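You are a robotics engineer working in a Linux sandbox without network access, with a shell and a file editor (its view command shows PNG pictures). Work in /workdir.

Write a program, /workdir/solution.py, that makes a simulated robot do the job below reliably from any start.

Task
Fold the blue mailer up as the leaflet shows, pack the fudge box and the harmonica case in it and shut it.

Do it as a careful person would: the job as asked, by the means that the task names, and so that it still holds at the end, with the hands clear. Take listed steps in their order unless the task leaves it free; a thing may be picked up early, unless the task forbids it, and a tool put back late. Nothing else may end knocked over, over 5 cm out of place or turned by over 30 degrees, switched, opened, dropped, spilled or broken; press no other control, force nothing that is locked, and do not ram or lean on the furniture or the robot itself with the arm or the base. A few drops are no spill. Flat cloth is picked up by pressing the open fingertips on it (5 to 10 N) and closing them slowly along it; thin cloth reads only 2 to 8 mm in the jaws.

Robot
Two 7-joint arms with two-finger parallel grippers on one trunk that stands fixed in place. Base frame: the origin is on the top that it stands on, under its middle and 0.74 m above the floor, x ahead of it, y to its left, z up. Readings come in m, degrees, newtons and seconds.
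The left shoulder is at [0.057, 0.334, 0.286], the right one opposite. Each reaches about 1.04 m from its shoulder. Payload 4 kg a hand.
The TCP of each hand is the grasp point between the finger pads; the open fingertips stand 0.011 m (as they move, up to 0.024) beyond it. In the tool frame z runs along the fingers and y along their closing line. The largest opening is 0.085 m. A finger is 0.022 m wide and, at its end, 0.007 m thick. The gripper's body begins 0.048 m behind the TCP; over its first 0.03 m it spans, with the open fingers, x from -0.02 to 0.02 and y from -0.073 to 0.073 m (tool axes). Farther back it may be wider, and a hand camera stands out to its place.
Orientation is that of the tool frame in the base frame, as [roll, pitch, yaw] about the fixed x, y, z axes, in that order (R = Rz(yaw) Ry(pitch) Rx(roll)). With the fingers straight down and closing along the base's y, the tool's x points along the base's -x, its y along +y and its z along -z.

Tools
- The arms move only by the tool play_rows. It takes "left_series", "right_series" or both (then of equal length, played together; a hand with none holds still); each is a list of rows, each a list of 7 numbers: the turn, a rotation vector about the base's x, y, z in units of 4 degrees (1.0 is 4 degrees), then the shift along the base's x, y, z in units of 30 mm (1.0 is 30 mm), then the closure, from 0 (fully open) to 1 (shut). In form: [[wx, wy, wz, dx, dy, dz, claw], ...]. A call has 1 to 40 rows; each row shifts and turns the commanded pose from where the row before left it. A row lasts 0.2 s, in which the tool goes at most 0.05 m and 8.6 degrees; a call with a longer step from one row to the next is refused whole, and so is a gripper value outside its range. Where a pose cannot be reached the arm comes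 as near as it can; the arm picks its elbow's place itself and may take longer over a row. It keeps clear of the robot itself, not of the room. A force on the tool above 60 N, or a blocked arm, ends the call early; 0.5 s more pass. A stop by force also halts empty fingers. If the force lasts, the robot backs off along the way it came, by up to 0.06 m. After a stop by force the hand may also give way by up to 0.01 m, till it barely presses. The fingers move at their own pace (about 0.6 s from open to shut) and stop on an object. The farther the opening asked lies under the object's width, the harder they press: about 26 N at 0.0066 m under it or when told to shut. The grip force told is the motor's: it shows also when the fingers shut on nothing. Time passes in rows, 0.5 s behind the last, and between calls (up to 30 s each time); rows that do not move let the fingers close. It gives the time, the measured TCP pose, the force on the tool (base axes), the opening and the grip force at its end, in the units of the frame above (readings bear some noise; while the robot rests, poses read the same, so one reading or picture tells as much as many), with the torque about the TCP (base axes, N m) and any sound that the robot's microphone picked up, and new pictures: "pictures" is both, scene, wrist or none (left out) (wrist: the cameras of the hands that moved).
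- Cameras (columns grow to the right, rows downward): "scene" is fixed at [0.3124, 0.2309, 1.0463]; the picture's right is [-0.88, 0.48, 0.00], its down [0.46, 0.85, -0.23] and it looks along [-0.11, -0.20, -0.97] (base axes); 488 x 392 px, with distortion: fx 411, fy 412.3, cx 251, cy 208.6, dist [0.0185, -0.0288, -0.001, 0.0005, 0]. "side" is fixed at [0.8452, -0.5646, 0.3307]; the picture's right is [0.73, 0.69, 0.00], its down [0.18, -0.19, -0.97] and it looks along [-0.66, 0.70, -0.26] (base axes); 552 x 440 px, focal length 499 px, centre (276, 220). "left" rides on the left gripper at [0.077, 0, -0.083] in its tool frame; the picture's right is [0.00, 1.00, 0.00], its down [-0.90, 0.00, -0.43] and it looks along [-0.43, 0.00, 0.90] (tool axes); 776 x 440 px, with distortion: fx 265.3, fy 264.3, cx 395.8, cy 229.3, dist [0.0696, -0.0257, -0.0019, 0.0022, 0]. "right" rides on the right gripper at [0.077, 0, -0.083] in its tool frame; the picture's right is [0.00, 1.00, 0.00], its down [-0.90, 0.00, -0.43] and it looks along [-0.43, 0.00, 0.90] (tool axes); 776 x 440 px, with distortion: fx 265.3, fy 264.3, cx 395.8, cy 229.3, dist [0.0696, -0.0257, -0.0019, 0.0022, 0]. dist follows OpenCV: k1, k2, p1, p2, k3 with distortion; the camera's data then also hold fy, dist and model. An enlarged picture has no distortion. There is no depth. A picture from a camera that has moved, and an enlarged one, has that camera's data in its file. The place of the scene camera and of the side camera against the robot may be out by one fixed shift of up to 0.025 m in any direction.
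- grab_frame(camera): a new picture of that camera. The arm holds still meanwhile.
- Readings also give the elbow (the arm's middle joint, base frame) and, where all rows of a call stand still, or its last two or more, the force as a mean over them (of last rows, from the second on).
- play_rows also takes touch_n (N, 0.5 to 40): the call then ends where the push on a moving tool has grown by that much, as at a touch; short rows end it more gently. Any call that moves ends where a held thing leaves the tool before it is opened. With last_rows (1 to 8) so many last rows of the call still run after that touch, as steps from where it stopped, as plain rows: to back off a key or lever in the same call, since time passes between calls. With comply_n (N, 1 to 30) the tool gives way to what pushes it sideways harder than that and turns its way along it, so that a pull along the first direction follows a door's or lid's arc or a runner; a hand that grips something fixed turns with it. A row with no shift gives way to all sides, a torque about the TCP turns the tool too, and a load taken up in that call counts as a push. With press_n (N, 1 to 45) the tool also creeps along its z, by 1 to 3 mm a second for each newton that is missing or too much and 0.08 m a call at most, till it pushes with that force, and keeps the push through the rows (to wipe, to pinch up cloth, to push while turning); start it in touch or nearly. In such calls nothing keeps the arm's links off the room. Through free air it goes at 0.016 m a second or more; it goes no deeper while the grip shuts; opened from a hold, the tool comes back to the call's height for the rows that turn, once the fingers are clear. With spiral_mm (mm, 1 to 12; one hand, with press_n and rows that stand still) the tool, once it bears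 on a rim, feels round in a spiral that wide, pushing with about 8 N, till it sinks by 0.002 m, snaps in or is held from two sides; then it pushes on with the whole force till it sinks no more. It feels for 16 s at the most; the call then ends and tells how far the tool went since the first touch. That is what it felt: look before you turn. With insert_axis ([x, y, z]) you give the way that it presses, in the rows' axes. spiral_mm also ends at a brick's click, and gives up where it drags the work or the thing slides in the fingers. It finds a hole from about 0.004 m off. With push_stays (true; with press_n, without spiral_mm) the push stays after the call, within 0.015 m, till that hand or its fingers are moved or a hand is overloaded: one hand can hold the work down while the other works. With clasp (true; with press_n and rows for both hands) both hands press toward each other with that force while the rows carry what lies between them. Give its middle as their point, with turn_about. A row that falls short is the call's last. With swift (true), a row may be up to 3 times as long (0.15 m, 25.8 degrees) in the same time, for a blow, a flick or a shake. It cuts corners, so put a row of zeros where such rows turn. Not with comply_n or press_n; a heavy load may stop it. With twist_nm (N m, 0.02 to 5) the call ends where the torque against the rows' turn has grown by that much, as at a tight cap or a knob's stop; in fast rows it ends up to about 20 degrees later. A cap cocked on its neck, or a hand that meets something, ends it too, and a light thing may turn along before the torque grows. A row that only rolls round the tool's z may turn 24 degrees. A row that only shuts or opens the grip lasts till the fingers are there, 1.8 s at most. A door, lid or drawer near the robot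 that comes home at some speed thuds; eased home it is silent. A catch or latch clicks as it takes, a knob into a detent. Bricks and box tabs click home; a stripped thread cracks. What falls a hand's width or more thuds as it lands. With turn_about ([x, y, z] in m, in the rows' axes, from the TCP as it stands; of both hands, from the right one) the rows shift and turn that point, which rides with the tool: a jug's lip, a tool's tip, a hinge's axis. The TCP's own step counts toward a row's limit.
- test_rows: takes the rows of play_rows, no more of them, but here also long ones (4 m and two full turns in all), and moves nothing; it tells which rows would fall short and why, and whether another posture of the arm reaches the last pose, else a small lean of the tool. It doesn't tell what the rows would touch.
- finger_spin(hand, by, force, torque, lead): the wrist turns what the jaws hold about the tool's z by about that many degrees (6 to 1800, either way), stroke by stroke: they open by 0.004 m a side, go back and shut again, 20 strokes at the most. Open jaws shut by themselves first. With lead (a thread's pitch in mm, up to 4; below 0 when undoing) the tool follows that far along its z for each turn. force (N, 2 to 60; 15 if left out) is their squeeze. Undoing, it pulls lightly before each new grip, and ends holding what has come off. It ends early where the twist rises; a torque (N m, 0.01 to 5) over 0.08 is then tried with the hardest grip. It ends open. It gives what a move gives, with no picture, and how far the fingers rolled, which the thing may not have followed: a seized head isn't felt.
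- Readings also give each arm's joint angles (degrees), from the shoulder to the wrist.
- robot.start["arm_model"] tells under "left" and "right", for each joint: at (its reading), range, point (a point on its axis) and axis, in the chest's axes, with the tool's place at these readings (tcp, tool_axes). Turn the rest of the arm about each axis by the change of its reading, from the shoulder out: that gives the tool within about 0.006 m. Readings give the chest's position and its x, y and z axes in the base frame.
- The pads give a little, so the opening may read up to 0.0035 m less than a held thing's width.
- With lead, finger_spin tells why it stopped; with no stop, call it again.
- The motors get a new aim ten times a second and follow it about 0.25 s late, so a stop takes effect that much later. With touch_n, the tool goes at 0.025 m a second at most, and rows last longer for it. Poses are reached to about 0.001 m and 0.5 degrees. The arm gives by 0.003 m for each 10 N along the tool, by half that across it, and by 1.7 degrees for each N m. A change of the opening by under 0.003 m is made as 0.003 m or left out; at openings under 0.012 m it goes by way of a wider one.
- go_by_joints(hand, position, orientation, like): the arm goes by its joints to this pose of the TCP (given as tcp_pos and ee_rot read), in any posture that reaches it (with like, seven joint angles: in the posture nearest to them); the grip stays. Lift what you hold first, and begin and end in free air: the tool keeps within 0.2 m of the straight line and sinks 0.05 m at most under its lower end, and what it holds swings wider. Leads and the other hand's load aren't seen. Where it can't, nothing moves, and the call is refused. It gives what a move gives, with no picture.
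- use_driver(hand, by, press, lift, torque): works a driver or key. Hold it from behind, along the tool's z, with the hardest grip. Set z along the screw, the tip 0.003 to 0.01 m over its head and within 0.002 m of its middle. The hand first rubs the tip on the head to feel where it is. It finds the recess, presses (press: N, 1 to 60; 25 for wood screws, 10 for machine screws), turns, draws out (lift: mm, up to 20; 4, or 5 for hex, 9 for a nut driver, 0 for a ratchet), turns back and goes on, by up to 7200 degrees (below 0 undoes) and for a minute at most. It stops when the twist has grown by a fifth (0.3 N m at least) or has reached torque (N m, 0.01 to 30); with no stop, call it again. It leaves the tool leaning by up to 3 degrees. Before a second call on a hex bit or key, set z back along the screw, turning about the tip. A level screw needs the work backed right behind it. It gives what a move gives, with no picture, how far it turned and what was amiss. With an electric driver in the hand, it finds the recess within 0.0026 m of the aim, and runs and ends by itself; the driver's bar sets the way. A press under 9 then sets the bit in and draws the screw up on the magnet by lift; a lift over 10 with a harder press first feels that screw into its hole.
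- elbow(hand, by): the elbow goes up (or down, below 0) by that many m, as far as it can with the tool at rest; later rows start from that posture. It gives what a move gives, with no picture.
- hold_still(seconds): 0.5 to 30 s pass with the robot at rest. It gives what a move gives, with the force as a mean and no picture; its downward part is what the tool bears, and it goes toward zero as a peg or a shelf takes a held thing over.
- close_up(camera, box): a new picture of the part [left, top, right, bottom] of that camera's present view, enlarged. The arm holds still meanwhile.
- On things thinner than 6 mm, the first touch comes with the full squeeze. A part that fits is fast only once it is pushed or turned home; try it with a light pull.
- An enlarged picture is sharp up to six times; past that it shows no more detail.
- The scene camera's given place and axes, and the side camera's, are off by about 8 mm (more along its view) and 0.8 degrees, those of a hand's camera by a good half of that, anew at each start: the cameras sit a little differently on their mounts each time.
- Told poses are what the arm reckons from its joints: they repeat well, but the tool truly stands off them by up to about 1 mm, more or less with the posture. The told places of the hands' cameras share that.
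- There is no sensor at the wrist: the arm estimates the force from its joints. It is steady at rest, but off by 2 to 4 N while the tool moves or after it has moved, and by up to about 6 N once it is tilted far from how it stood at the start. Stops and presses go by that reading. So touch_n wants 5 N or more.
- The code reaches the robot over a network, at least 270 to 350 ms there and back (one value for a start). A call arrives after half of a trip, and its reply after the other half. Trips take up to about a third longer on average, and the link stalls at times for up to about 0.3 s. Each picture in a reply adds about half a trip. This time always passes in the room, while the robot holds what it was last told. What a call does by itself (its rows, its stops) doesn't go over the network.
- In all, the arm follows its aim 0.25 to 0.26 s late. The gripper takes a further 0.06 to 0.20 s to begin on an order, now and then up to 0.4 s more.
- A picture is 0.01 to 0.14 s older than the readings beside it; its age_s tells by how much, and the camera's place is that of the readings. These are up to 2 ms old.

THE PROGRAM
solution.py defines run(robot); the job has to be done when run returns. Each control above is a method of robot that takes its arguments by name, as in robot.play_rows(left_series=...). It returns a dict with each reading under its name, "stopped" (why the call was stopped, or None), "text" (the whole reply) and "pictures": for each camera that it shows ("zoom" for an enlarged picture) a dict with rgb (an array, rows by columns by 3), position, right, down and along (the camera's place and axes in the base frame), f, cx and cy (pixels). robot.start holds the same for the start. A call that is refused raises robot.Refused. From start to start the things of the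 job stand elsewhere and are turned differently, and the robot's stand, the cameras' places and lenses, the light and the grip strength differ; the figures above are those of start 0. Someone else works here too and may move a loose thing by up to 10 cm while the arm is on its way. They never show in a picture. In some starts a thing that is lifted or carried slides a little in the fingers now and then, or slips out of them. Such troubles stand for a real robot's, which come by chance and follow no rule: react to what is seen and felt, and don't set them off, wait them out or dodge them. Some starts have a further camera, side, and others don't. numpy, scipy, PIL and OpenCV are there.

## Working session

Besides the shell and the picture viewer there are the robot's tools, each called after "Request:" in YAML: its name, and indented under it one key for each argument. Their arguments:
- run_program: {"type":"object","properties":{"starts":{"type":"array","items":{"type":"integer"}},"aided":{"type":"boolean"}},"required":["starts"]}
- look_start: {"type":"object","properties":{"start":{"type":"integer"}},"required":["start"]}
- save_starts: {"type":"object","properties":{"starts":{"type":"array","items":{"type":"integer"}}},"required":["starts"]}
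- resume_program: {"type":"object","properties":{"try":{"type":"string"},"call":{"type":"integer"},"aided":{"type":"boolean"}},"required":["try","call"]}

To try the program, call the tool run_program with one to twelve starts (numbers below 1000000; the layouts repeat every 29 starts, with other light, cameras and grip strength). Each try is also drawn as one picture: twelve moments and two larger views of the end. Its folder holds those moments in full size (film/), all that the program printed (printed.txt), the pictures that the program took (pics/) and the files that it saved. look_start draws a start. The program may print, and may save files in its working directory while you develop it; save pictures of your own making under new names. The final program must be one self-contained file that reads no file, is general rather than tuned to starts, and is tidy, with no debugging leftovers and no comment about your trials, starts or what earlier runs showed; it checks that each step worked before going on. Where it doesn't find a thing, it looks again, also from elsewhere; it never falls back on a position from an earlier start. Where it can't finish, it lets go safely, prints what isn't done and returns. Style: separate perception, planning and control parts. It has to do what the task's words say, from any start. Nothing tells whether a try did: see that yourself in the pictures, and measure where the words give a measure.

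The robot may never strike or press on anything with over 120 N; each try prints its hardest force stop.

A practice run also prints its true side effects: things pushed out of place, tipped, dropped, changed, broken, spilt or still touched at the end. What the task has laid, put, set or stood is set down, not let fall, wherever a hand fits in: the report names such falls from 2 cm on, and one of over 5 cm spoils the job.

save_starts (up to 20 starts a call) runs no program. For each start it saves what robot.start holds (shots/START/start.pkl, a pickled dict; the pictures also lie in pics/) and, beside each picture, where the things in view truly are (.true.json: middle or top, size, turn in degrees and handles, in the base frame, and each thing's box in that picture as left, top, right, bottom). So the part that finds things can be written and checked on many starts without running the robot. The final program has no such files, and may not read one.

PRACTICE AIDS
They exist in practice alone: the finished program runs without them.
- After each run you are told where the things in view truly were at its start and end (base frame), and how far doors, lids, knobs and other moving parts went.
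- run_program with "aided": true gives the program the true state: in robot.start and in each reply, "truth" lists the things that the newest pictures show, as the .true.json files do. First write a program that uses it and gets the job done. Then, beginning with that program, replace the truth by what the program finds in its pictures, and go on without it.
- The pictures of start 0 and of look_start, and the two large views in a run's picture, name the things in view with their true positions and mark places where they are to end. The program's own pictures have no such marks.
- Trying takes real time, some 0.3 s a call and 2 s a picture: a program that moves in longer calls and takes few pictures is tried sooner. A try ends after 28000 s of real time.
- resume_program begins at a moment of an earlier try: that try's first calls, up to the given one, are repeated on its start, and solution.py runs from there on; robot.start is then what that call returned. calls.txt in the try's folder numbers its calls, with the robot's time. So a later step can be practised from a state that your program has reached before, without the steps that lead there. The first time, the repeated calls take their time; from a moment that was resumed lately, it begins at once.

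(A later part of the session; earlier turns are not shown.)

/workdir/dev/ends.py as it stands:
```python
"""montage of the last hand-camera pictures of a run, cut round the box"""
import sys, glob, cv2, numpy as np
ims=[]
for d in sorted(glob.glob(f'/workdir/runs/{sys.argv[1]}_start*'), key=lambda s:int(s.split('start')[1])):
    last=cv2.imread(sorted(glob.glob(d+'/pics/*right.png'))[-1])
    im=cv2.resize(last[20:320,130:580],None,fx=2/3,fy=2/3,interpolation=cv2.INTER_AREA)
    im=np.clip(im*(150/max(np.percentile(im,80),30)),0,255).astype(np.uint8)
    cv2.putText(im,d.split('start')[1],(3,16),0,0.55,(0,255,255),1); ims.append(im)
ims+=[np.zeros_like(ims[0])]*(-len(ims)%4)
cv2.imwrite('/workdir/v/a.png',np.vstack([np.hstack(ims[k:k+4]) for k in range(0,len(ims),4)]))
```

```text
truly, at the end (base frame, m): blue mailer middle [0.269, 0.007, 0.002], turned 89.0 degrees; fudge box middle [0.272, 0.006, 0.014], turned 88.0 degrees; blue mailer inside top [0.265, 0.007, 0.003], turned 89.0 degrees; harmonica case middle [0.27, 0.01, 0.035], turned -91.0 degrees; blue mailer left wall top middle [0.267, -0.078, 0.067], turned to 87.7 degrees (shut 90.0, open 0.0); blue mailer right wall top middle [0.271, 0.092, 0.066], turned to 91.7 degrees (shut 90.0, open 0.0); blue mailer left front ear middle [0.297, -0.079, 0.033], turned to 89.5 degrees (shut 90.0, open 0.0); blue mailer right front ear middle [0.301, 0.091, 0.033], turned to 89.5 degrees (shut 90.0, open 0.0); blue mailer left outer wall middle [0.267, -0.081, 0.034], turned to 89.6 degrees (shut 90.0, open 0.0); blue mailer right outer wall middle [0.271, 0.096, 0.034], turned to 89.6 degrees (shut 90.0, open 0.0); blue mailer left lid wing middle [0.266, -0.066, 0.042], turned to 99.9 degrees (shut 90.0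, open 0.0); blue mailer right lid wing middle [0.27, 0.08, 0.042], turned to 99.8 degrees (shut 90.0, open 0.0); blue mailer left inner wall middle [0.267, -0.074, 0.035], turned to 91.6 degrees (shut 90.0, open 0.0); blue mailer right inner wall middle [0.271, 0.088, 0.034], turned to 87.6 degrees (shut 90.0, open 0.0); blue mailer left back ear middle [0.237, -0.077, 0.032], turned to 89.5 degrees (shut 90.0, open 0.0); blue mailer right back ear middle [0.241, 0.093, 0.032], turned to 89.5 degrees (shut 90.0, open 0.0)
truly, parts that move: blue mailer left inner wall turns from 90 (shut) to 0 (open) degrees: 0 at the start, 0 to 138.6 on the way, 91.6 at the end; blue mailer left wall top turns from 90 (shut) to 0 (open) degrees: 0 at the start, -0.3 to 91 on the way, 87.7 at the end; blue mailer left front ear turns from 90 (shut) to 0 (open) degrees: -0 at the start, -13.7 to 121 on the way, 89.5 at the end; blue mailer left outer wall turns from 90 (shut) to 0 (open) degrees: -0 at the start, -0 to 90.4 on the way, 89.6 at the end; blue mailer left back ear turns from 90 (shut) to 0 (open) degrees: 0 at the start, -15.9 to 130.2 on the way, 89.5 at the end; blue mailer front wall turns from 90 (shut) to 0 (open) degrees: 0 at the start, -6.6 to 142 on the way, 89.3 at the end; blue mailer right front ear turns from 90 (shut) to 0 (open) degrees: -0 at the start, -13.7 to 123 on the way, 89.5 at the end; blue mailer left lid wing turns from 90 (shut) to 0 (open) degrees: 0 at the start, -0.1 to 172 on the way, 99.9 at the end
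Trouble in packing the fudge box: the fingers met the fudge box

start 405: the program ran to its end; ended at 795 s after 250 calls; force stops 0; side effects: none; picture: runs/077_start405/film.png
truly, at the start (base frame, m): blue mailer middle [0.238, 0.068, 0.002], turned 70.0 degrees; fudge box middle [0.256, -0.297, 0.011], turned 102.0 degrees; blue mailer inside top [0.234, 0.07, 0.003], turned 70.0 degrees; harmonica case middle [0.165, 0.432, 0.011], turned 134.0 degrees; blue mailer left front ear middle [0.282, -0.063, 0.002], turned to -0.0 degrees (shut 90.0, open 0.0); blue mailer front wall middle [0.319, 0.039, 0.002], turned to 0.0 degrees (shut 90.0, open 0.0); blue mailer right front ear middle [0.355, 0.142, 0.002], turned to -0.0 degrees (shut 90.0, open 0.0); blue mailer left outer wall middle [0.198, -0.046, 0.002], turned to -0.0 degrees (shut 90.0, open 0.0); blue mailer left wall top middle [0.186, -0.08, 0.002], turned to 0.0 degrees (shut 90.0, open 0.0); blue mailer left inner wall middle [0.174, -0.113, 0.002], turned to 0.0 degrees (shut 90.0, open 0.0)
truly, at the end (base frame, m): blue mailer middle [0.264, 0.01, 0.002], turned 88.0 degrees; fudge box middle [0.267, 0.01, 0.014], turned -93.0 degrees; blue mailer inside top [0.26, 0.01, 0.003], turned 88.0 degrees; harmonica case middle [0.264, 0.012, 0.035], turned 89.0 degrees; blue mailer left wall top middle [0.262, -0.075, 0.067], turned to 89.8 degrees (shut 90.0, open 0.0); blue mailer right wall top middle [0.267, 0.095, 0.066], turned to 92.0 degrees (shut 90.0, open 0.0); blue mailer left front ear middle [0.292, -0.076, 0.033], turned to 89.5 degrees (shut 90.0, open 0.0); blue mailer right front ear middle [0.297, 0.095, 0.033], turned to 89.5 degrees (shut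 90.0, open 0.0); blue mailer left outer wall middle [0.262, -0.078, 0.034], turned to 89.6 degrees (shut 90.0, open 0.0); blue mailer right outer wall middle [0.267, 0.099, 0.034], turned to 89.6 degrees (shut 90.0, open 0.0); blue mailer left lid wing middle [0.261, -0.063, 0.042], turned to 99.8 degrees (shut 90.0, open 0.0); blue mailer right lid wing middle [0.265, 0.083, 0.042], turned to 99.8 degrees (shut 90.0, open 0.0); blue mailer left inner wall middle [0.262, -0.071, 0.035], turned to 89.6 degrees (shut 90.0, open 0.0); blue mailer right inner wall middle [0.267, 0.092, 0.034], turned to 87.3 degrees (shut 90.0, open 0.0); blue mailer left back ear middle [0.232, -0.074, 0.032], turned to 89.5 degrees (shut 90.0, open 0.0); blue mailer right back ear middle [0.237, 0.096, 0.032], turned to 89.5 degrees (shut 90.0, open 0.0)
truly, parts that move: blue mailer left front ear turns from 90 (shut) to 0 (open) degrees: -0 at the start, -17.3 to 122.5 on the way, 89.5 at the end; blue mailer front wall turns from 90 (shut) to 0 (open) degrees: 0 at the start, -6.7 to 143.2 on the way, 89.2 at the end; blue mailer right front ear turns from 90 (shut) to 0 (open) degrees: -0 at the start, -17.3 to 123.1 on the way, 89.5 at the end; blue mailer left outer wall turns from 90 (shut) to 0 (open) degrees: -0 at the start, -0.1 to 90.4 on the way, 89.6 at the end; blue mailer left wall top turns from 90 (shut) to 0 (open) degrees: 0 at the start, -0.6 to 93.1 on the way, 89.8 at the end; blue mailer left inner wall turns from 90 (shut) to 0 (open) degrees: 0 at the start, 0 to 139 on the way, 89.6 at the end; blue mailer left back ear turns from 90 (shut) to 0 (open) degrees: 0 at the start, -15.3 to 132.6 on the way, 89.5 at the end; blue mailer back wall turns from 90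 (shut) to 0 (open) degrees: -0 at the start, -0.1 to 143.5 on the way, 91.1 at the end
Trouble in packing the fudge box: stopped in row 6 (right hand): the held thing left the tool

start 406: the program ran to its end; ended at 739 s after 229 calls; force stops 0; side effects: none; picture: runs/077_start406/film.png
truly, at the start (base frame, m): blue mailer middle [0.236, 0.01, 0.002], turned 57.0 degrees; fudge box middle [0.219, -0.31, 0.011], turned -24.0 degrees; blue mailer inside top [0.232, 0.012, 0.003], turned 57.0 degrees; harmonica case middle [0.257, 0.391, 0.011], turned -53.0 degrees; blue mailer front wall middle [0.308, -0.037, 0.002], turned to 0.0 degrees (shut 90.0, open 0.0); blue mailer right inner wall middle [0.341, 0.171, 0.002], turned to 0.0 degrees (shut 90.0, open 0.0); blue mailer right front ear middle [0.366, 0.054, 0.002], turned to -0.0 degrees (shut 90.0, open 0.0); blue mailer right wall top middle [0.322, 0.141, 0.002], turned to 0.0 degrees (shut 90.0, open 0.0); blue mailer left front ear middle [0.248, -0.128, 0.002], turned to -0.0 degrees (shut 90.0, open 0.0); blue mailer right outer wall middle [0.302, 0.111, 0.002], turned to -0.0 degrees (shut 90.0, open 0.0); blue mailer right back ear middle [0.224, 0.147, 0.002], turned to 0.0 degrees (shut 90.0, open 0.0); blue mailer left outer wall middle [0.17, -0.092, 0.002], turned to -0.0 degrees (shut 90.0, open 0.0); blue mailer left wall top middle [0.15, -0.122, 0.002], turned to 0.0 degrees (shut 90.0, open 0.0); blue mailer right lid wing middle [0.147, 0.188, 0.002], turned to 0.0 degrees (shut 90.0, open 0.0); blue mailer left inner wall middle [0.131, -0.151, 0.002], turned to 0.0 degrees (shut 90.0, open 0.0); blue mailer back wall middle [0.163, 0.057, 0.002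], turned to -0.0 degrees (shut 90.0, open 0.0)
truly, at the end (base frame, m): blue mailer middle [0.267, 0.006, 0.002], turned 89.0 degrees; fudge box middle [0.27, 0.004, 0.014], turned 89.0 degrees; blue mailer inside top [0.263, 0.006, 0.003], turned 89.0 degrees; harmonica case middle [0.268, 0.007, 0.035], turned -91.0 degrees; blue mailer left wall top middle [0.265, -0.079, 0.067], turned to 85.8 degrees (shut 90.0, open 0.0); blue mailer right wall top middle [0.268, 0.091, 0.067], turned to 90.8 degrees (shut 90.0, open 0.0); blue mailer left front ear middle [0.296, -0.079, 0.033], turned to 89.5 degrees (shut 90.0, open 0.0); blue mailer right front ear middle [0.299, 0.091, 0.033], turned to 89.5 degrees (shut 90.0, open 0.0); blue mailer left outer wall middle [0.265, -0.082, 0.034], turned to 89.6 degrees (shut 90.0, open 0.0); blue mailer right outer wall middle [0.268, 0.095, 0.034], turned to 89.6 degrees (shut 90.0, open 0.0); blue mailer left inner wall middle [0.265, -0.075, 0.035], turned to 93.5 degrees (shut 90.0, open 0.0); blue mailer left lid wing middle [0.264, -0.067, 0.041], turned to 99.8 degrees (shut 90.0, open 0.0); blue mailer right lid wing middle [0.267, 0.079, 0.041], turned to 99.8 degrees (shut 90.0, open 0.0); blue mailer right inner wall middle [0.268, 0.088, 0.034], turned to 88.6 degrees (shut 90.0, open 0.0); blue mailer left back ear middle [0.236, -0.078, 0.032], turned to 89.5 degrees (shut 90.0, open 0.0); blue mailer right back ear middle [0.239, 0.092, 0.032], turned to 89.5 degrees (shut 90.0, open 0.0)
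truly, parts that move: blue mailer front wall turns from 90 (shut) to 0 (open) degrees: 0 at the start, -6.5 to 142.2 on the way, 89.2 at the end; blue mailer right inner wall turns from 90 (shut) to 0 (open) degrees: 0 at the start, 0 to 139.1 on the way, 88.6 at the end; blue mailer right front ear turns from 90 (shut) to 0 (open) degrees: -0 at the start, -14.1 to 123 on the way, 89.5 at the end; blue mailer right wall top turns from 90 (shut) to 0 (open) degrees: 0 at the start, 0 to 93.8 on the way, 90.8 at the end; blue mailer left front ear turns from 90 (shut) to 0 (open) degrees: -0 at the start, -14.2 to 120.8 on the way, 89.5 at the end; blue mailer right outer wall turns from 90 (shut) to 0 (open) degrees: -0 at the start, -0.1 to 90.4 on the way, 89.6 at the end; blue mailer right back ear turns from 90 (shut) to 0 (open) degrees: 0 at the start, -14.9 to 134.3 on the way, 89.5 at the end; blue mailer left outer wall turns from 90 (shut) to 0 (open) degrees: -0 at the start, -0.1 to 90.4 on the way, 89.6 at the end
Trouble in packing the harmonica case: the harmonica case is not between the fingers

start 407: the program ran to its end; ended at 862 s after 264 calls; force stops 0; side effects: none; picture: runs/077_start407/film.png
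truly, at the start (base frame, m): blue mailer middle [0.2, 0.124, 0.002], turned 95.0 degrees; fudge box middle [0.138, -0.212, 0.011], turned -21.0 degrees; blue mailer inside top [0.196, 0.123, 0.003], turned 95.0 degrees; harmonica case middle [0.255, 0.435, 0.011], turned 45.0 degrees; blue mailer left front ear middle [0.294, 0.023, 0.002], turned to -0.0 degrees (shut 90.0, open 0.0); blue mailer front wall middle [0.285, 0.132, 0.002], turned to 0.0 degrees (shut 90.0, open 0.0); blue mailer left outer wall middle [0.211, 0.003, 0.002], turned to -0.0 degrees (shut 90.0, open 0.0); blue mailer left wall top middle [0.214, -0.032, 0.002], turned to 0.0 degrees (shut 90.0, open 0.0); blue mailer left inner wall middle [0.217, -0.068, 0.002], turned to 0.0 degrees (shut 90.0, open 0.0); blue mailer right front ear middle [0.274, 0.24, 0.002], turned to -0.0 degrees (shut 90.0, open 0.0); blue mailer left back ear middle [0.125, 0.008, 0.002], turned to 0.0 degrees (shut 90.0, open 0.0); blue mailer back wall middle [0.113, 0.116, 0.002], turned to -0.0 degrees (shut 90.0, open 0.0); blue mailer right outer wall middle [0.188, 0.244, 0.002], turned to -0.0 degrees (shut 90.0, open 0.0); blue mailer right wall top middle [0.185, 0.28, 0.002], turned to 0.0 degrees (shut 90.0, open 0.0)
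truly, at the end (base frame, m): blue mailer middle [0.267, 0.003, 0.002], turned 88.0 degrees; fudge box middle [0.27, 0.003, 0.014], turned 87.0 degrees; blue mailer inside top [0.263, 0.003, 0.003], turned 88.0 degrees; harmonica case middle [0.268, 0.005, 0.035], turned -93.0 degrees; blue mailer left wall top middle [0.263, -0.082, 0.067], turned to 88.8 degrees (shut 90.0, open 0.0); blue mailer right wall top middle [0.27, 0.088, 0.066], turned to 91.6 degrees (shut 90.0, open 0.0); blue mailer left front ear middle [0.294, -0.083, 0.033], turned to 89.5 degrees (shut 90.0, open 0.0); blue mailer right front ear middle [0.301, 0.087, 0.033], turned to 89.5 degrees (shut 90.0, open 0.0); blue mailer left outer wall middle [0.263, -0.086, 0.034], turned to 89.6 degrees (shut 90.0, open 0.0); blue mailer right outer wall middle [0.27, 0.091, 0.034], turned to 89.6 degrees (shut 90.0, open 0.0); blue mailer left lid wing middle [0.262, -0.07, 0.041], turned to 99.9 degrees (shut 90.0, open 0.0); blue mailer right lid wing middle [0.268, 0.076, 0.041], turned to 99.8 degrees (shut 90.0, open 0.0); blue mailer left inner wall middle [0.264, -0.078, 0.035], turned to 90.5 degrees (shut 90.0, open 0.0); blue mailer right inner wall middle [0.27, 0.084, 0.034], turned to 87.7 degrees (shut 90.0, open 0.0); blue mailer left back ear middle [0.234, -0.081, 0.032], turned to 89.5 degrees (shut 90.0, open 0.0); blue mailer right back ear middle [0.241, 0.089, 0.032], turned to 89.5 degrees (shut 90.0, open 0.0)
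truly, parts that move: blue mailer left front ear turns from 90 (shut) to 0 (open) degrees: -0 at the start, -15.7 to 114.2 on the way, 89.5 at the end; blue mailer front wall turns from 90 (shut) to 0 (open) degrees: 0 at the start, -6.3 to 142.9 on the way, 89.3 at the end; blue mailer left outer wall turns from 90 (shut) to 0 (open) degrees: -0 at the start, -0.1 to 90.4 on the way, 89.6 at the end; blue mailer left wall top turns from 90 (shut) to 0 (open) degrees: 0 at the start, -0.5 to 92 on the way, 88.8 at the end; blue mailer left inner wall turns from 90 (shut) to 0 (open) degrees: 0 at the start, 0 to 138.8 on the way, 90.5 at the end; blue mailer right front ear turns from 90 (shut) to 0 (open) degrees: -0 at the start, -15.7 to 122.5 on the way, 89.5 at the end; blue mailer left back ear turns from 90 (shut) to 0 (open) degrees: 0 at the start, -15.6 to 130.5 on the way, 89.5 at the end; blue mailer back wall turns from 90 (shut) to 0 (open) degrees: -0 at the start, -0.1 to 143.5 on the way, 91.1 at the end
Trouble in packing the fudge box: the fudge box is not between the fingers

start 408: the program ran to its end; ended at 787 s after 238 calls; force stops 0; side effects: none; picture: runs/077_start408/film.png
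truly, at the start (base frame, m): blue mailer middle [0.226, 0.034, 0.002], turned 107.0 degrees; fudge box middle [0.174, -0.298, 0.011], turned -90.0 degrees; blue mailer inside top [0.222, 0.033, 0.003], turned 107.0 degrees; harmonica case middle [0.246, 0.406, 0.011], turned -93.0 degrees; blue mailer left front ear middle [0.339, -0.045, 0.002], turned to -0.0 degrees (shut 90.0, open 0.0); blue mailer left wall top middle [0.272, -0.116, 0.002], turned to 0.0 degrees (shut 90.0, open 0.0); blue mailer left outer wall middle [0.261, -0.082, 0.002], turned to -0.0 degrees (shut 90.0, open 0.0); blue mailer left inner wall middle [0.282, -0.15, 0.002], turned to 0.0 degrees (shut 90.0, open 0.0); blue mailer front wall middle [0.309, 0.059, 0.002], turned to 0.0 degrees (shut 90.0, open 0.0); blue mailer left back ear middle [0.176, -0.095, 0.002], turned to 0.0 degrees (shut 90.0, open 0.0); blue mailer right front ear middle [0.276, 0.163, 0.002], turned to -0.0 degrees (shut 90.0, open 0.0); blue mailer back wall middle [0.143, 0.009, 0.002], turned to -0.0 degrees (shut 90.0, open 0.0); blue mailer left lid wing middle [0.091, -0.112, 0.002], turned to 0.0 degrees (shut 90.0, open 0.0); blue mailer right wall top middle [0.181, 0.184, 0.002], turned to 0.0 degrees (shut 90.0, open 0.0); blue mailer right outer wall middle [0.191, 0.15, 0.002], turned to -0.0 degrees (shut 90.0, open 0.0); blue mailer right inner wall middle [0.171, 0.218, 0.002], turned to 0.0 degrees (shut 90.0, open 0.0)
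truly, at the end (base frame, m): blue mailer middle [0.259, 0.007, 0.002], turned 90.0 degrees; fudge box middle [0.263, 0.006, 0.014], turned -88.0 degrees; blue mailer inside top [0.255, 0.007, 0.003], turned 90.0 degrees; harmonica case middle [0.259, 0.003, 0.035], turned 91.0 degrees; blue mailer left wall top middle [0.259, -0.078, 0.067], turned to 89.4 degrees (shut 90.0, open 0.0); blue mailer right wall top middle [0.259, 0.092, 0.066], turned to 91.8 degrees (shut 90.0, open 0.0); blue mailer left front ear middle [0.29, -0.078, 0.033], turned to 89.5 degrees (shut 90.0, open 0.0); blue mailer right front ear middle [0.29, 0.092, 0.033], turned to 89.5 degrees (shut 90.0, open 0.0); blue mailer left outer wall middle [0.259, -0.082, 0.034], turned to 89.6 degrees (shut 90.0, open 0.0); blue mailer right outer wall middle [0.259, 0.095, 0.034], turned to 89.6 degrees (shut 90.0, open 0.0); blue mailer left lid wing middle [0.258, -0.066, 0.041], turned to 100.0 degrees (shut 90.0, open 0.0); blue mailer right lid wing middle [0.258, 0.08, 0.041], turned to 99.9 degrees (shut 90.0, open 0.0); blue mailer left inner wall middle [0.259, -0.075, 0.035], turned to 90.0 degrees (shut 90.0, open 0.0); blue mailer right inner wall middle [0.259, 0.088, 0.034], turned to 87.6 degrees (shut 90.0, open 0.0); blue mailer left back ear middle [0.23, -0.078, 0.032], turned to 89.5 degrees (shut 90.0, open 0.0); blue mailer right back ear middle [0.229, 0.092, 0.032], turned to 89.5 degrees (shut 90.0, open 0.0)
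truly, parts that move: blue mailer left front ear turns from 90 (shut) to 0 (open) degrees: -0 at the start, -16.2 to 120.7 on the way, 89.5 at the end; blue mailer left wall top turns from 90 (shut) to 0 (open) degrees: 0 at the start, -0.4 to 92.9 on the way, 89.4 at the end; blue mailer left outer wall turns from 90 (shut) to 0 (open) degrees: -0 at the start, -0.1 to 90.5 on the way, 89.6 at the end; blue mailer left inner wall turns from 90 (shut) to 0 (open) degrees: 0 at the start, 0 to 138.5 on the way, 90 at the end; blue mailer front wall turns from 90 (shut) to 0 (open) degrees: 0 at the start, -6.8 to 142.8 on the way, 89.2 at the end; blue mailer left back ear turns from 90 (shut) to 0 (open) degrees: 0 at the start, -17.9 to 133.8 on the way, 89.5 at the end; blue mailer right front ear turns from 90 (shut) to 0 (open) degrees: -0 at the start, -16.2 to 122 on the way, 89.5 at the end; blue mailer back wall turns from 90 (shut) to 0 (open) degrees: -0 at the start, -0.1 to 144.4 on the way, 91.1 at the end
Trouble in packing the fudge box: the fudge box is not between the fingers

start 409: the program ran to its end; ended at 749 s after 222 calls; force stops 0; side effects: none; picture: runs/077_start409/film.png
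truly, at the start (base frame, m): blue mailer middle [0.205, -0.025, 0.002], turned 116.0 degrees; fudge box middle [0.17, -0.403, 0.011], turned -115.0 degrees; blue mailer inside top [0.202, -0.027, 0.003], turned 116.0 degrees; harmonica case middle [0.196, 0.25, 0.011], turned -13.0 degrees; blue mailer left inner wall middle [0.289, -0.198, 0.002], turned to 0.0 degrees (shut 90.0, open 0.0); blue mailer left wall top middle [0.274, -0.166, 0.002], turned to 0.0 degrees (shut 90.0, open 0.0); blue mailer front wall middle [0.283, 0.013, 0.002], turned to 0.0 degrees (shut 90.0, open 0.0); blue mailer left front ear middle [0.329, -0.086, 0.002], turned to -0.0 degrees (shut 90.0, open 0.0); blue mailer left outer wall middle [0.258, -0.134, 0.002], turned to -0.0 degrees (shut 90.0, open 0.0); blue mailer right front ear middle [0.234, 0.11, 0.002], turned to -0.0 degrees (shut 90.0, open 0.0); peg middle [0.276, -0.69, 0.008], turned 178.0 degrees
truly, at the end (base frame, m): blue mailer middle [0.26, 0.006, 0.002], turned 90.0 degrees; fudge box middle [0.262, 0.005, 0.014], turned 89.0 degrees; blue mailer inside top [0.256, 0.006, 0.003], turned 90.0 degrees; harmonica case middle [0.257, 0.003, 0.035], turned -90.0 degrees; blue mailer right wall top middle [0.26, 0.091, 0.066], turned to 91.7 degrees (shut 90.0, open 0.0); blue mailer left wall top middle [0.26, -0.079, 0.067], turned to 84.0 degrees (shut 90.0, open 0.0); blue mailer right front ear middle [0.291, 0.091, 0.033], turned to 89.5 degrees (shut 90.0, open 0.0); blue mailer left front ear middle [0.29, -0.08, 0.033], turned to 89.5 degrees (shut 90.0, open 0.0); blue mailer right outer wall middle [0.26, 0.094, 0.034], turned to 89.6 degrees (shut 90.0, open 0.0); blue mailer left outer wall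 middle [0.259, -0.083, 0.034], turned to 89.6 degrees (shut 90.0, open 0.0); blue mailer right lid wing middle [0.259, 0.079, 0.041], turned to 99.9 degrees (shut 90.0, open 0.0); blue mailer right inner wall middle [0.26, 0.087, 0.034], turned to 87.6 degrees (shut 90.0, open 0.0); blue mailer left lid wing middle [0.258, -0.067, 0.041], turned to 99.9 degrees (shut 90.0, open 0.0); blue mailer left inner wall middle [0.26, -0.076, 0.035], turned to 95.3 degrees (shut 90.0, open 0.0); blue mailer right back ear middle [0.231, 0.091, 0.032], turned to 89.5 degrees (shut 90.0, open 0.0); blue mailer left back ear middle [0.23, -0.079, 0.032], turned to 89.5 degrees (shut 90.0, open 0.0)
truly, parts that move: blue mailer left inner wall turns from 90 (shut) to 0 (open) degrees: 0 at the start, 0 to 138.9 on the way, 95.3 at the end; blue mailer left wall top turns from 90 (shut) to 0 (open) degrees: 0 at the start, -0.4 to 87.2 on the way, 84 at the end; blue mailer front wall turns from 90 (shut) to 0 (open) degrees: 0 at the start, -6.9 to 144.5 on the way, 89.3 at the end; blue mailer left front ear turns from 90 (shut) to 0 (open) degrees: -0 at the start, -20.2 to 122.6 on the way, 89.5 at the end; blue mailer left outer wall turns from 90 (shut) to 0 (open) degrees: -0 at the start, -0.1 to 90.5 on the way, 89.6 at the end; blue mailer right front ear turns from 90 (shut) to 0 (open) degrees: -0 at the start, -20.2 to 114.4 on the way, 89.5 at the end; blue mailer right outer wall turns from 90 (shut) to 0 (open) degrees: -0 at the start, -0.1 to 90.4 on the way, 89.6 at the end; blue mailer right wall top turns from 90 (shut) to 0 (open) degrees: 0 at the start, 0 to 94.8 on the way, 91.7 at the end

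start 410: the program ran to its end; ended at 734 s after 214 calls; force stops 0; side effects: none; picture: runs/077_start410/film.png
truly, at the start (base frame, m): blue mailer middle [0.162, 0.117, 0.002], turned 116.0 degrees; fudge box middle [0.123, -0.216, 0.011], turned -155.0 degrees; blue mailer inside top [0.158, 0.115, 0.003], turned 116.0 degrees; harmonica case middle [0.204, 0.455, 0.011], turned -137.0 degrees; blue mailer left front ear middle [0.286, 0.055, 0.002], turned to -0.0 degrees (shut 90.0, open 0.0); blue mailer left wall top middle [0.229, -0.025, 0.002], turned to 0.0 degrees (shut 90.0, open 0.0); blue mailer left outer wall middle [0.214, 0.007, 0.002], turned to -0.0 degrees (shut 90.0, open 0.0); blue mailer front wall middle [0.24, 0.154, 0.002], turned to 0.0 degrees (shut 90.0, open 0.0); blue mailer left inner wall middle [0.245, -0.057, 0.002], turned to 0.0 degrees (shut 90.0, open 0.0); blue mailer left back ear middle [0.132, -0.018, 0.002], turned to 0.0 degrees (shut 90.0, open 0.0); blue mailer right front ear middle [0.192, 0.251, 0.002], turned to -0.0 degrees (shut 90.0, open 0.0); blue mailer back wall middle [0.084, 0.079, 0.002], turned to -0.0 degrees (shut 90.0, open 0.0); blue mailer right outer wall middle [0.11, 0.226, 0.002], turned to -0.0 degrees (shut 90.0, open 0.0)
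truly, at the end (base frame, m): blue mailer middle [0.261, 0.004, 0.002], turned 90.0 degrees; fudge box middle [0.262, 0.004, 0.014], turned -90.0 degrees; blue mailer inside top [0.257, 0.004, 0.003], turned 90.0 degrees; harmonica case middle [0.259, 0.002, 0.035], turned 90.0 degrees; blue mailer left wall top middle [0.261, -0.081, 0.067], turned to 87.6 degrees (shut 90.0, open 0.0); blue mailer right wall top middle [0.261, 0.09, 0.066], turned to 91.7 degrees (shut 90.0, open 0.0); blue mailer left front ear middle [0.291, -0.081, 0.033], turned to 89.5 degrees (shut 90.0, open 0.0); blue mailer right front ear middle [0.292, 0.089, 0.033], turned to 89.5 degrees (shut 90.0, open 0.0); blue mailer left outer wall middle [0.261, -0.084, 0.034], turned to 89.6 degrees (shut 90.0, open 0.0); blue mailer right outer wall middle [0.261, 0.093, 0.034], turned to 89.6 degrees (shut 90.0, open 0.0); blue mailer left lid wing middle [0.26, -0.069, 0.041], turned to 99.9 degrees (shut 90.0, open 0.0); blue mailer left inner wall middle [0.261, -0.077, 0.035], turned to 91.7 degrees (shut 90.0, open 0.0); blue mailer right lid wing middle [0.26, 0.077, 0.041], turned to 99.8 degrees (shut 90.0, open 0.0); blue mailer right inner wall middle [0.261, 0.086, 0.034], turned to 87.6 degrees (shut 90.0, open 0.0); blue mailer left back ear middle [0.231, -0.081, 0.032], turned to 89.5 degrees (shut 90.0, open 0.0); blue mailer right back ear middle [0.232, 0.089, 0.032], turned to 89.5 degrees (shut 90.0, open 0.0)
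truly, parts that move: blue mailer left front ear turns from 90 (shut) to 0 (open) degrees: -0 at the start, -16.9 to 118.2 on the way, 89.5 at the end; blue mailer left wall top turns from 90 (shut) to 0 (open) degrees: 0 at the start, -0.5 to 90.9 on the way, 87.6 at the end; blue mailer left outer wall turns from 90 (shut) to 0 (open) degrees: -0 at the start, -0 to 90.5 on the way, 89.6 at the end; blue mailer front wall turns from 90 (shut) to 0 (open) degrees: 0 at the start, -6.4 to 143 on the way, 89.3 at the end; blue mailer left inner wall turns from 90 (shut) to 0 (open) degrees: 0 at the start, 0 to 139 on the way, 91.7 at the end; blue mailer left back ear turns from 90 (shut) to 0 (open) degrees: 0 at the start, -17 to 132 on the way, 89.5 at the end; blue mailer right front ear turns from 90 (shut) to 0 (open) degrees: -0 at the start, -16.9 to 125.2 on the way, 89.5 at the end; blue mailer back wall turns from 90 (shut) to 0 (open) degrees: -0 at the start, -0.1 to 144.1 on the way, 91.1 at the end
```

```bash
cd /workdir && sed -n '/^def raise_side_wall/,/^def astride/p' src/c_planning.py; awk '{printf "%s:%s%s ", $1,$2,substr($4,1,1)}' runs/077_start398/calls.txt | cut -d' ' -f118-218; ls runs/077_start398/film | tr '\n' ' '; ls runs/077_start398/pics | grep png | tail -32 | tr '\n' ' '
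```

```text
def raise_side_wall(side):
    """Lifts the inner wall by its rim, pinches it and pulls the outer wall upright with it."""
    def at(x, z, opening=55, finger=OUT, forward=10, outward=0, **pace):
        return side.at((x, -3, z), FRONT, forward, outward, opening, finger, **pace)

    def rim(angle, radius, dz=0, **pace):
        return at(158 + radius * cos(angle), radius * sin(angle) + dz, forward=12, outward=5, **pace)

    def held(angle, opening=0, **pace):
        return at(88.2 + 71.5 * cos(angle), 44 + 64 * sin(angle), opening, None, **pace)

    return ([at(200, 120), rim(0, 75, 60), rim(0, 75).at_height(0.008), rim(0, 75, speed=30).at_height(-0.0025),
             rim(0, 58, speed=20).at_height(-0.0025, pause=0.6)]
            + [rim(angle, radius, speed=40) for angle, radius in ((5, 58), (15, 58), (30, 58), (50, 59))]
            + [rim(65, 61, speed=40, pause=1.0), rim(50, 70, speed=80), rim(35, 80), rim(25, 80, -24, pause=0.8)]
            + [rim(angle, 66, -22, speed=50) for angle in (27, 37, 50, 70)]
            + [at(162, 44, speed=50, pause=0.8), at(162, 44, 14, speed=60), held(0, speed=40, pause=0.8)],
            [held(angle, speed=60) for angle in (15, 30, 45, 60, 75)]
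            + [held(89, speed=40, pause=2.8), held(70, speed=80), held(55, speed=80), held(55, 30, pause=0.8),
               at(140, 130, 30, None, speed=80)])


def roll_side_wall(side):
    """The inner finger sweeps the inner wall over the ears and down; the outer one keeps the outer wall upright."""
    def at(x, z, opening, y=28, forward=36, speed=60, pause=0.0):
        return side.at((x, y, z), forward=forward, opening=opening, finger=IN, speed=speed, pause=pause)

    return [at(180, 135, 30, 0, 15, 200), at(180, 92, 30, 10, speed=200), at(140, 95, 40), at(105, 102, 55), at(80, 99, 65),
            at(62, 84, 65, pause=0.8), at(59, 72, 65), at(58, 58, 65, pause=0.8), at(58, 54, 32, speed=30, pause=0.4),
            at(58, 40, 32, speed=40), at(60, 27, 30, speed=40, pause=0.8), astride(side, 22, 16, 20), astride(side, 14, 16, 20)]


def astride(side, z, opening, speed=100, pause=0.0):
118:360.7p 119:361.0g 120:362.2p 121:362.4g 122:371.5p 123:380.3p 124:389.1p 125:397.9p 126:400.7p 127:403.2p 128:403.5g 129:408.9p 130:410.6p 131:412.8p 132:415.8p 133:416.1g 134:425.1p 135:433.9p 136:442.9p 137:451.7p 138:454.1p 139:456.2p 140:456.5g 141:467.0p 142:469.6p 143:471.8p 144:472.1t 145:476.4p 146:478.9p 147:479.1t 148:483.7p 149:484.7p 150:485.0g 151:485.4g 152:493.6p 153:493.9g 154:498.7p 155:501.7p 156:502.0g 157:512.2p 158:528.0p 159:529.8p 160:530.1t 161:534.3p 162:536.0p 163:536.3t 164:540.7p 165:541.7p 166:542.0g 167:542.5g 168:551.4p 169:551.8g 170:556.8p 171:559.8p 172:560.1g 173:570.1p 174:577.3p 175:579.1p 176:580.9p 177:583.9p 178:584.2g 179:591.0p 180:599.8p 181:602.0p 182:611.0p 183:619.8p 184:622.4p 185:624.4p 186:627.4p 187:630.6p 188:633.6p 189:636.8p 190:639.8p 191:643.0p 192:650.6p 193:653.6p 194:661.2p 195:664.3p 196:671.9p 197:673.5p 198:673.8t 199:678.2p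 200:679.8p 201:680.1t 202:684.6p 203:685.6p 204:685.9g 205:686.4g 206:694.8p 207:695.1g 208:699.9p 209:702.9p 210:703.2g 211:713.0p 212:720.4p 213:722.0p 214:722.3t 215:726.7p 216:728.3p 217:728.5t 218:733.0p
00_0s.png 01_50s.png 02_75s.png 03_118s.png 04_154s.png 05_195s.png 06_245s.png 07_308s.png 08_398s.png 09_476s.png 10_591s.png 11_733s.png 084_right.png 089_left.png 100_left.png 101_right.png 103_left.png 104_right.png 106_left.png 107_right.png 110_left.png 111_right.png 115_left.png 120_left.png 135_left.png 141_left.png 148_left.png 150_left.png 159_left.png 164_right.png 173_right.png 184_left.png 185_right.png 187_left.png 191_right.png 202_left.png 203_right.png 205_left.png 209_right.png 215_left.png 244_left.png 245_right.png 247_left.png 251_right.png 
```

View /workdir/runs/077_start398/film.png

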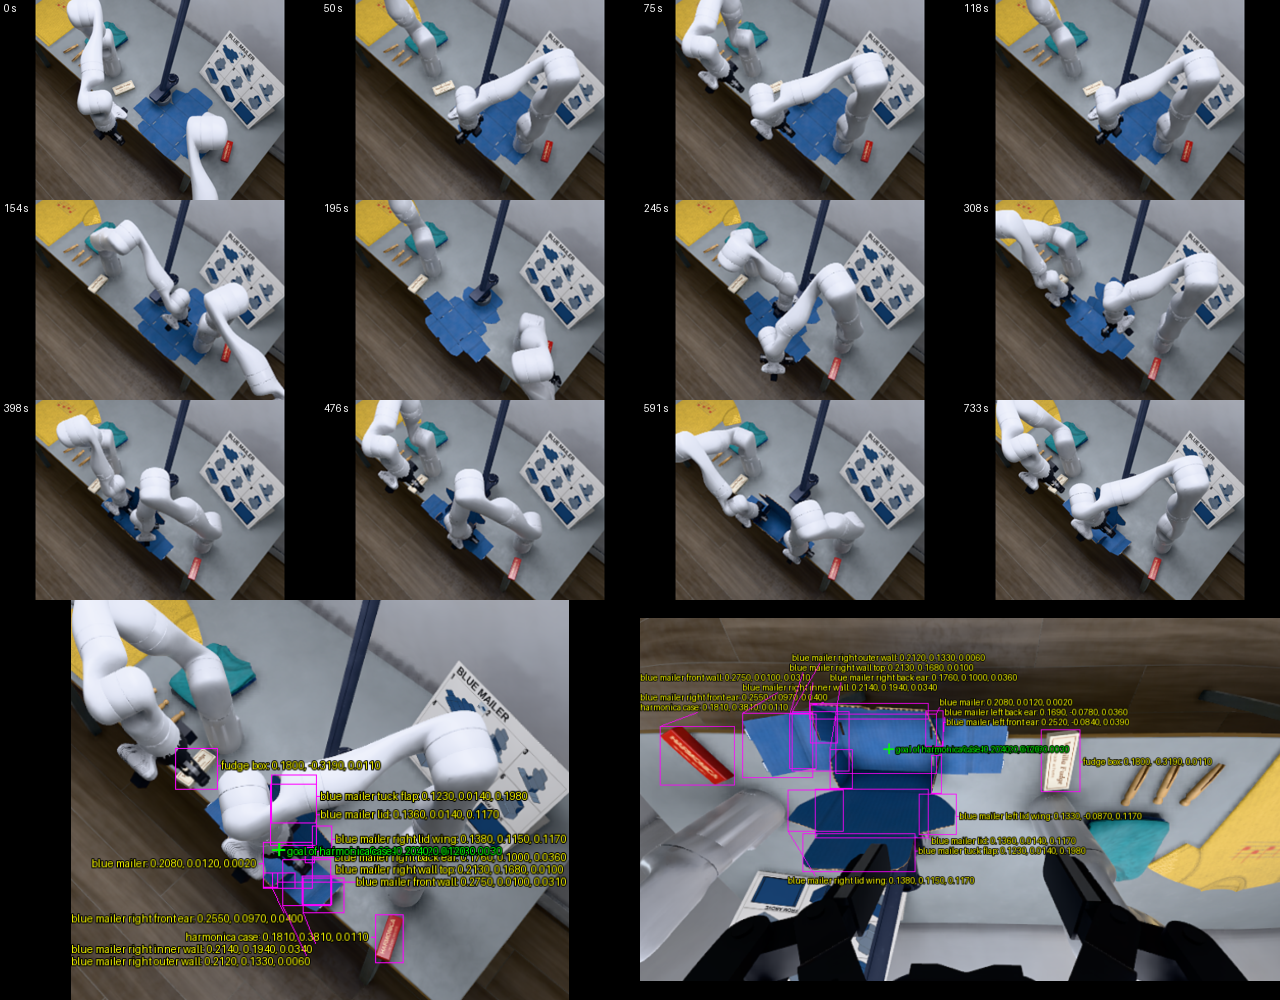

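```bash
cd /workdir && sed -n 60,140p dev/harness.py | cut -c1-260; cat lg.sh
```

```text
            try: return move(left, right, **kw)
            finally:
                H = s.hands; who = ('L' if left else '') + ('R' if right else '')
                if s.sim or P.get('moves', 1) and (min([p.p[2] for p in list(left) + list(right)]) < 0.15):
                    log(f"  #{tap.n} t={tap.t:.0f} {who}", ' '.join(h[0] + str(np.round(H.force(h)).astype(int).tolist()).replace(' ', '') + f'w{H.opening(h):.1f}' for h in HANDS), tap.state() if s.sim or P.get('live') else '')
                if s.sim:
                    r = robot; T = {k: v for k, v in r.touch.items() if P.get('pads') or 'pad' not in k}
                    if T or r.warn: log('        ', ' '.join(f'{k}={v:.0f}' for k, v in T.items()), '| !', ' '.join(f'{k}={v:.0f}' for k, v in r.warn.items()))
                    r.reset_log()
        s.hands.move = logged_move
        if s.sim:
            class V:
                def blue_share(v, p): return 0
            s.eyes.view = lambda cam: V()
            G.update(search_near=lambda *a: tap.pose('blue mailer'), fit_place=lambda *a: (tap.pose('blue mailer') + P.get('bias', 0), 1), search_blank=lambda v: tap.pose('blue mailer'), table_edge=lambda v: robot.edge,
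                     match_item=lambda v, item, *a: (tap.pose(item.name), 1), stray_blue=lambda *a: 0, share_inside=lambda *a: 1, box_edges=lambda *a: None)
            return
        def saved_view(cam):
            v = view(cam); s.k += 1; v.k = s.k
            pic = dict(v.picture); pic['rgb'] = cv2.imencode('.png', np.asarray(pic['rgb']))[1].tobytes()
            pickle.dump(dict(cam=cam, pic=pic, mount=v.mount.copy(), mask=np.packbits(np.isnan(v.rgb[..., 0])), truth=dict(tap.truth), place=s.place, tag=s.tag,
                             poses={h: vars(s.hands.measured(h)) for h in HANDS}), open(f'view{s.k:03d}.pkl', 'wb'))
            log(f'  #{tap.n} view{s.k} {cam}', tap.state()); return v
        s.eyes.view = saved_view
        def fit(sights, place, *a):
            p, share = _fit(sights, place, *a); log(f'     fit {fmt(p)} share {share:.2f}' + err(tap, 'blue mailer', p))
            if P.get('true_box') and s.tag[:4] in ('turn', 'pack', 'shut', 'push') and 'ears' not in s.tag: return tap.pose('blue mailer'), 1
            return p, share
        def top(view, item, *a):
            p, c = _search_top(view, item, *a)
            if c > 0.1 or a[1][1] < 0.2: log(f'     {item.name[:5]} v{view.k}:{c:.2f} {fmt(p)}' + err(tap, item.name, p, 180))
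            return p, c
        def stray(view, place):
            x = _stray(view, place); log(f'     stray {x:.3f}'); return 0 if P.get('lenient') else x
        def inside(view, item, place):
            x = _inside(view, item, place); log(f'     inside {item.name[:5]} {x:.2f}'); return x
        G.update(share_inside=inside, fit_place=fit, stray_blue=stray, match_item=top)
    def require_bare(s, view, points, what):
        if not s.sim:
            x = view.blue_share(points); log(f'     bare {what}: blue {x:.2f} seen {np.isfinite(view.colours(points)[..., 0]).mean():.2f}')
            if not P.get('lenient'): Job.require_bare(s, view, points, what)
    def take_stock(s):
        try: Job.take_stock(s)
        finally: log('     edge', s.edge, 'mounts', {h: (s.eyes.mounts[h] * ([1000] * 6 + [1])).round(1).tolist() for h in HANDS}, 'q', [np.round(s.hands.reply[h + '_joint angles']).astype(int).tolist() for h in HANDS])
    def dump(s):
        pose = lambda p: (p.p.tolist(), p.axes.tolist(), float(p.opening), float(p.speed), float(p.pause))
        return dict(t=s.tap.t, n=s.tap.n, place=None if s.place is None else s.place.tolist(), edge=s.edge, items={i.name: p.tolist() for i, p in s.items.items()}, mounts={c: m.tolist() for c, m in s.eyes.mounts.items()},
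                    aim={h: pose(p) for h, p in s.hands.aim.items()}, holds={h: (getattr(f, '__name__', None), [pose(p) for p in path]) for h, (f, path) in s.holds.items()}, prev=s.tap.prev)
    def restore(s, d):
        pose = lambda a: Pose(np.array(a[0]), np.array(a[1]), *a[2:])
        s.place = None if d['place'] is None else np.array(d['place']); s.edge = d['edge']; s.items = {i: np.array(d['items'][i.name]) for i in ITEMS if i.name in d['items']}
        for c, m in d['mounts'].items(): s.eyes.mounts[c][:len(m)] = m
        s.hands.aim = {h: pose(a) for h, a in d['aim'].items()}; s.holds = {h: (globals().get(f), [pose(a) for a in path]) for h, (f, path) in d['holds'].items()}; s.tap.prev = d['prev']; s.tap.n = d['n']
    def steps(s):
        steps = Job.steps(s); a, b = P.get('from', 0), P.get('to', 99); s.names = [n for n, _ in steps]
        return steps[a:b + 1]
    def attempt(s, name, step):
        k = s.names.index(name); s.tag = name; log(f'== {k} {name} #{s.tap.n} t={s.tap.t:.0f}')
        if not s.sim:
            with open('states.txt', 'a') as f: builtins.print({k: s.dump()}, file=f)
        ok = Job.attempt(s, name, step, P.get('tries', 4))
        if s.sim: s.shots.append((name, s.tap.r.draw(*P.get('view', (50, 30, .7))))); s.saver(k + 1)
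        return ok
def run(robot):
    job = DevJob(robot)
    if STATE: job.restore(STATE)
    try: job.run()
    except Exception:
        import traceback; log(traceback.format_exc())
    log('== end', f'#{job.tap.n} t={job.tap.t:.0f}', job.tap.state(True), {i.name: (job.tap.truth.get(i.name) or {}).get('centre') for i in ITEMS})
#!/bin/bash
# compact log
grep -v "view[0-9]* right" runs/$1/log.txt | uniq | awk '!(/^     fit/ && prev ~ /^     fit/) {if (prev != "") print prev} {prev=$0} END {print prev}' | cut -c1-${2:-230}
```

```bash
cd /workdir && ls && cmp solution.py old/solution_077.py && wc -l solution.py src/*.py && python3 dev/ends.py 077 && ls runs 2>/dev/null | tail -5
```

```text
__pycache__
build.sh
dev
exp.sh
join.py
last.sh
lg.sh
mk.sh
montage.py
old
pics
real.sh
rep
runs
see.sh
shots
solution.py
src
start0
v
  1523 solution.py
   186 src/a_head.py
   291 src/b_perception.py
   517 src/c_planning.py
    93 src/d_control.py
   436 src/e_job.py
  3046 total
077_start406
077_start407
077_start408
077_start409
077_start410
```

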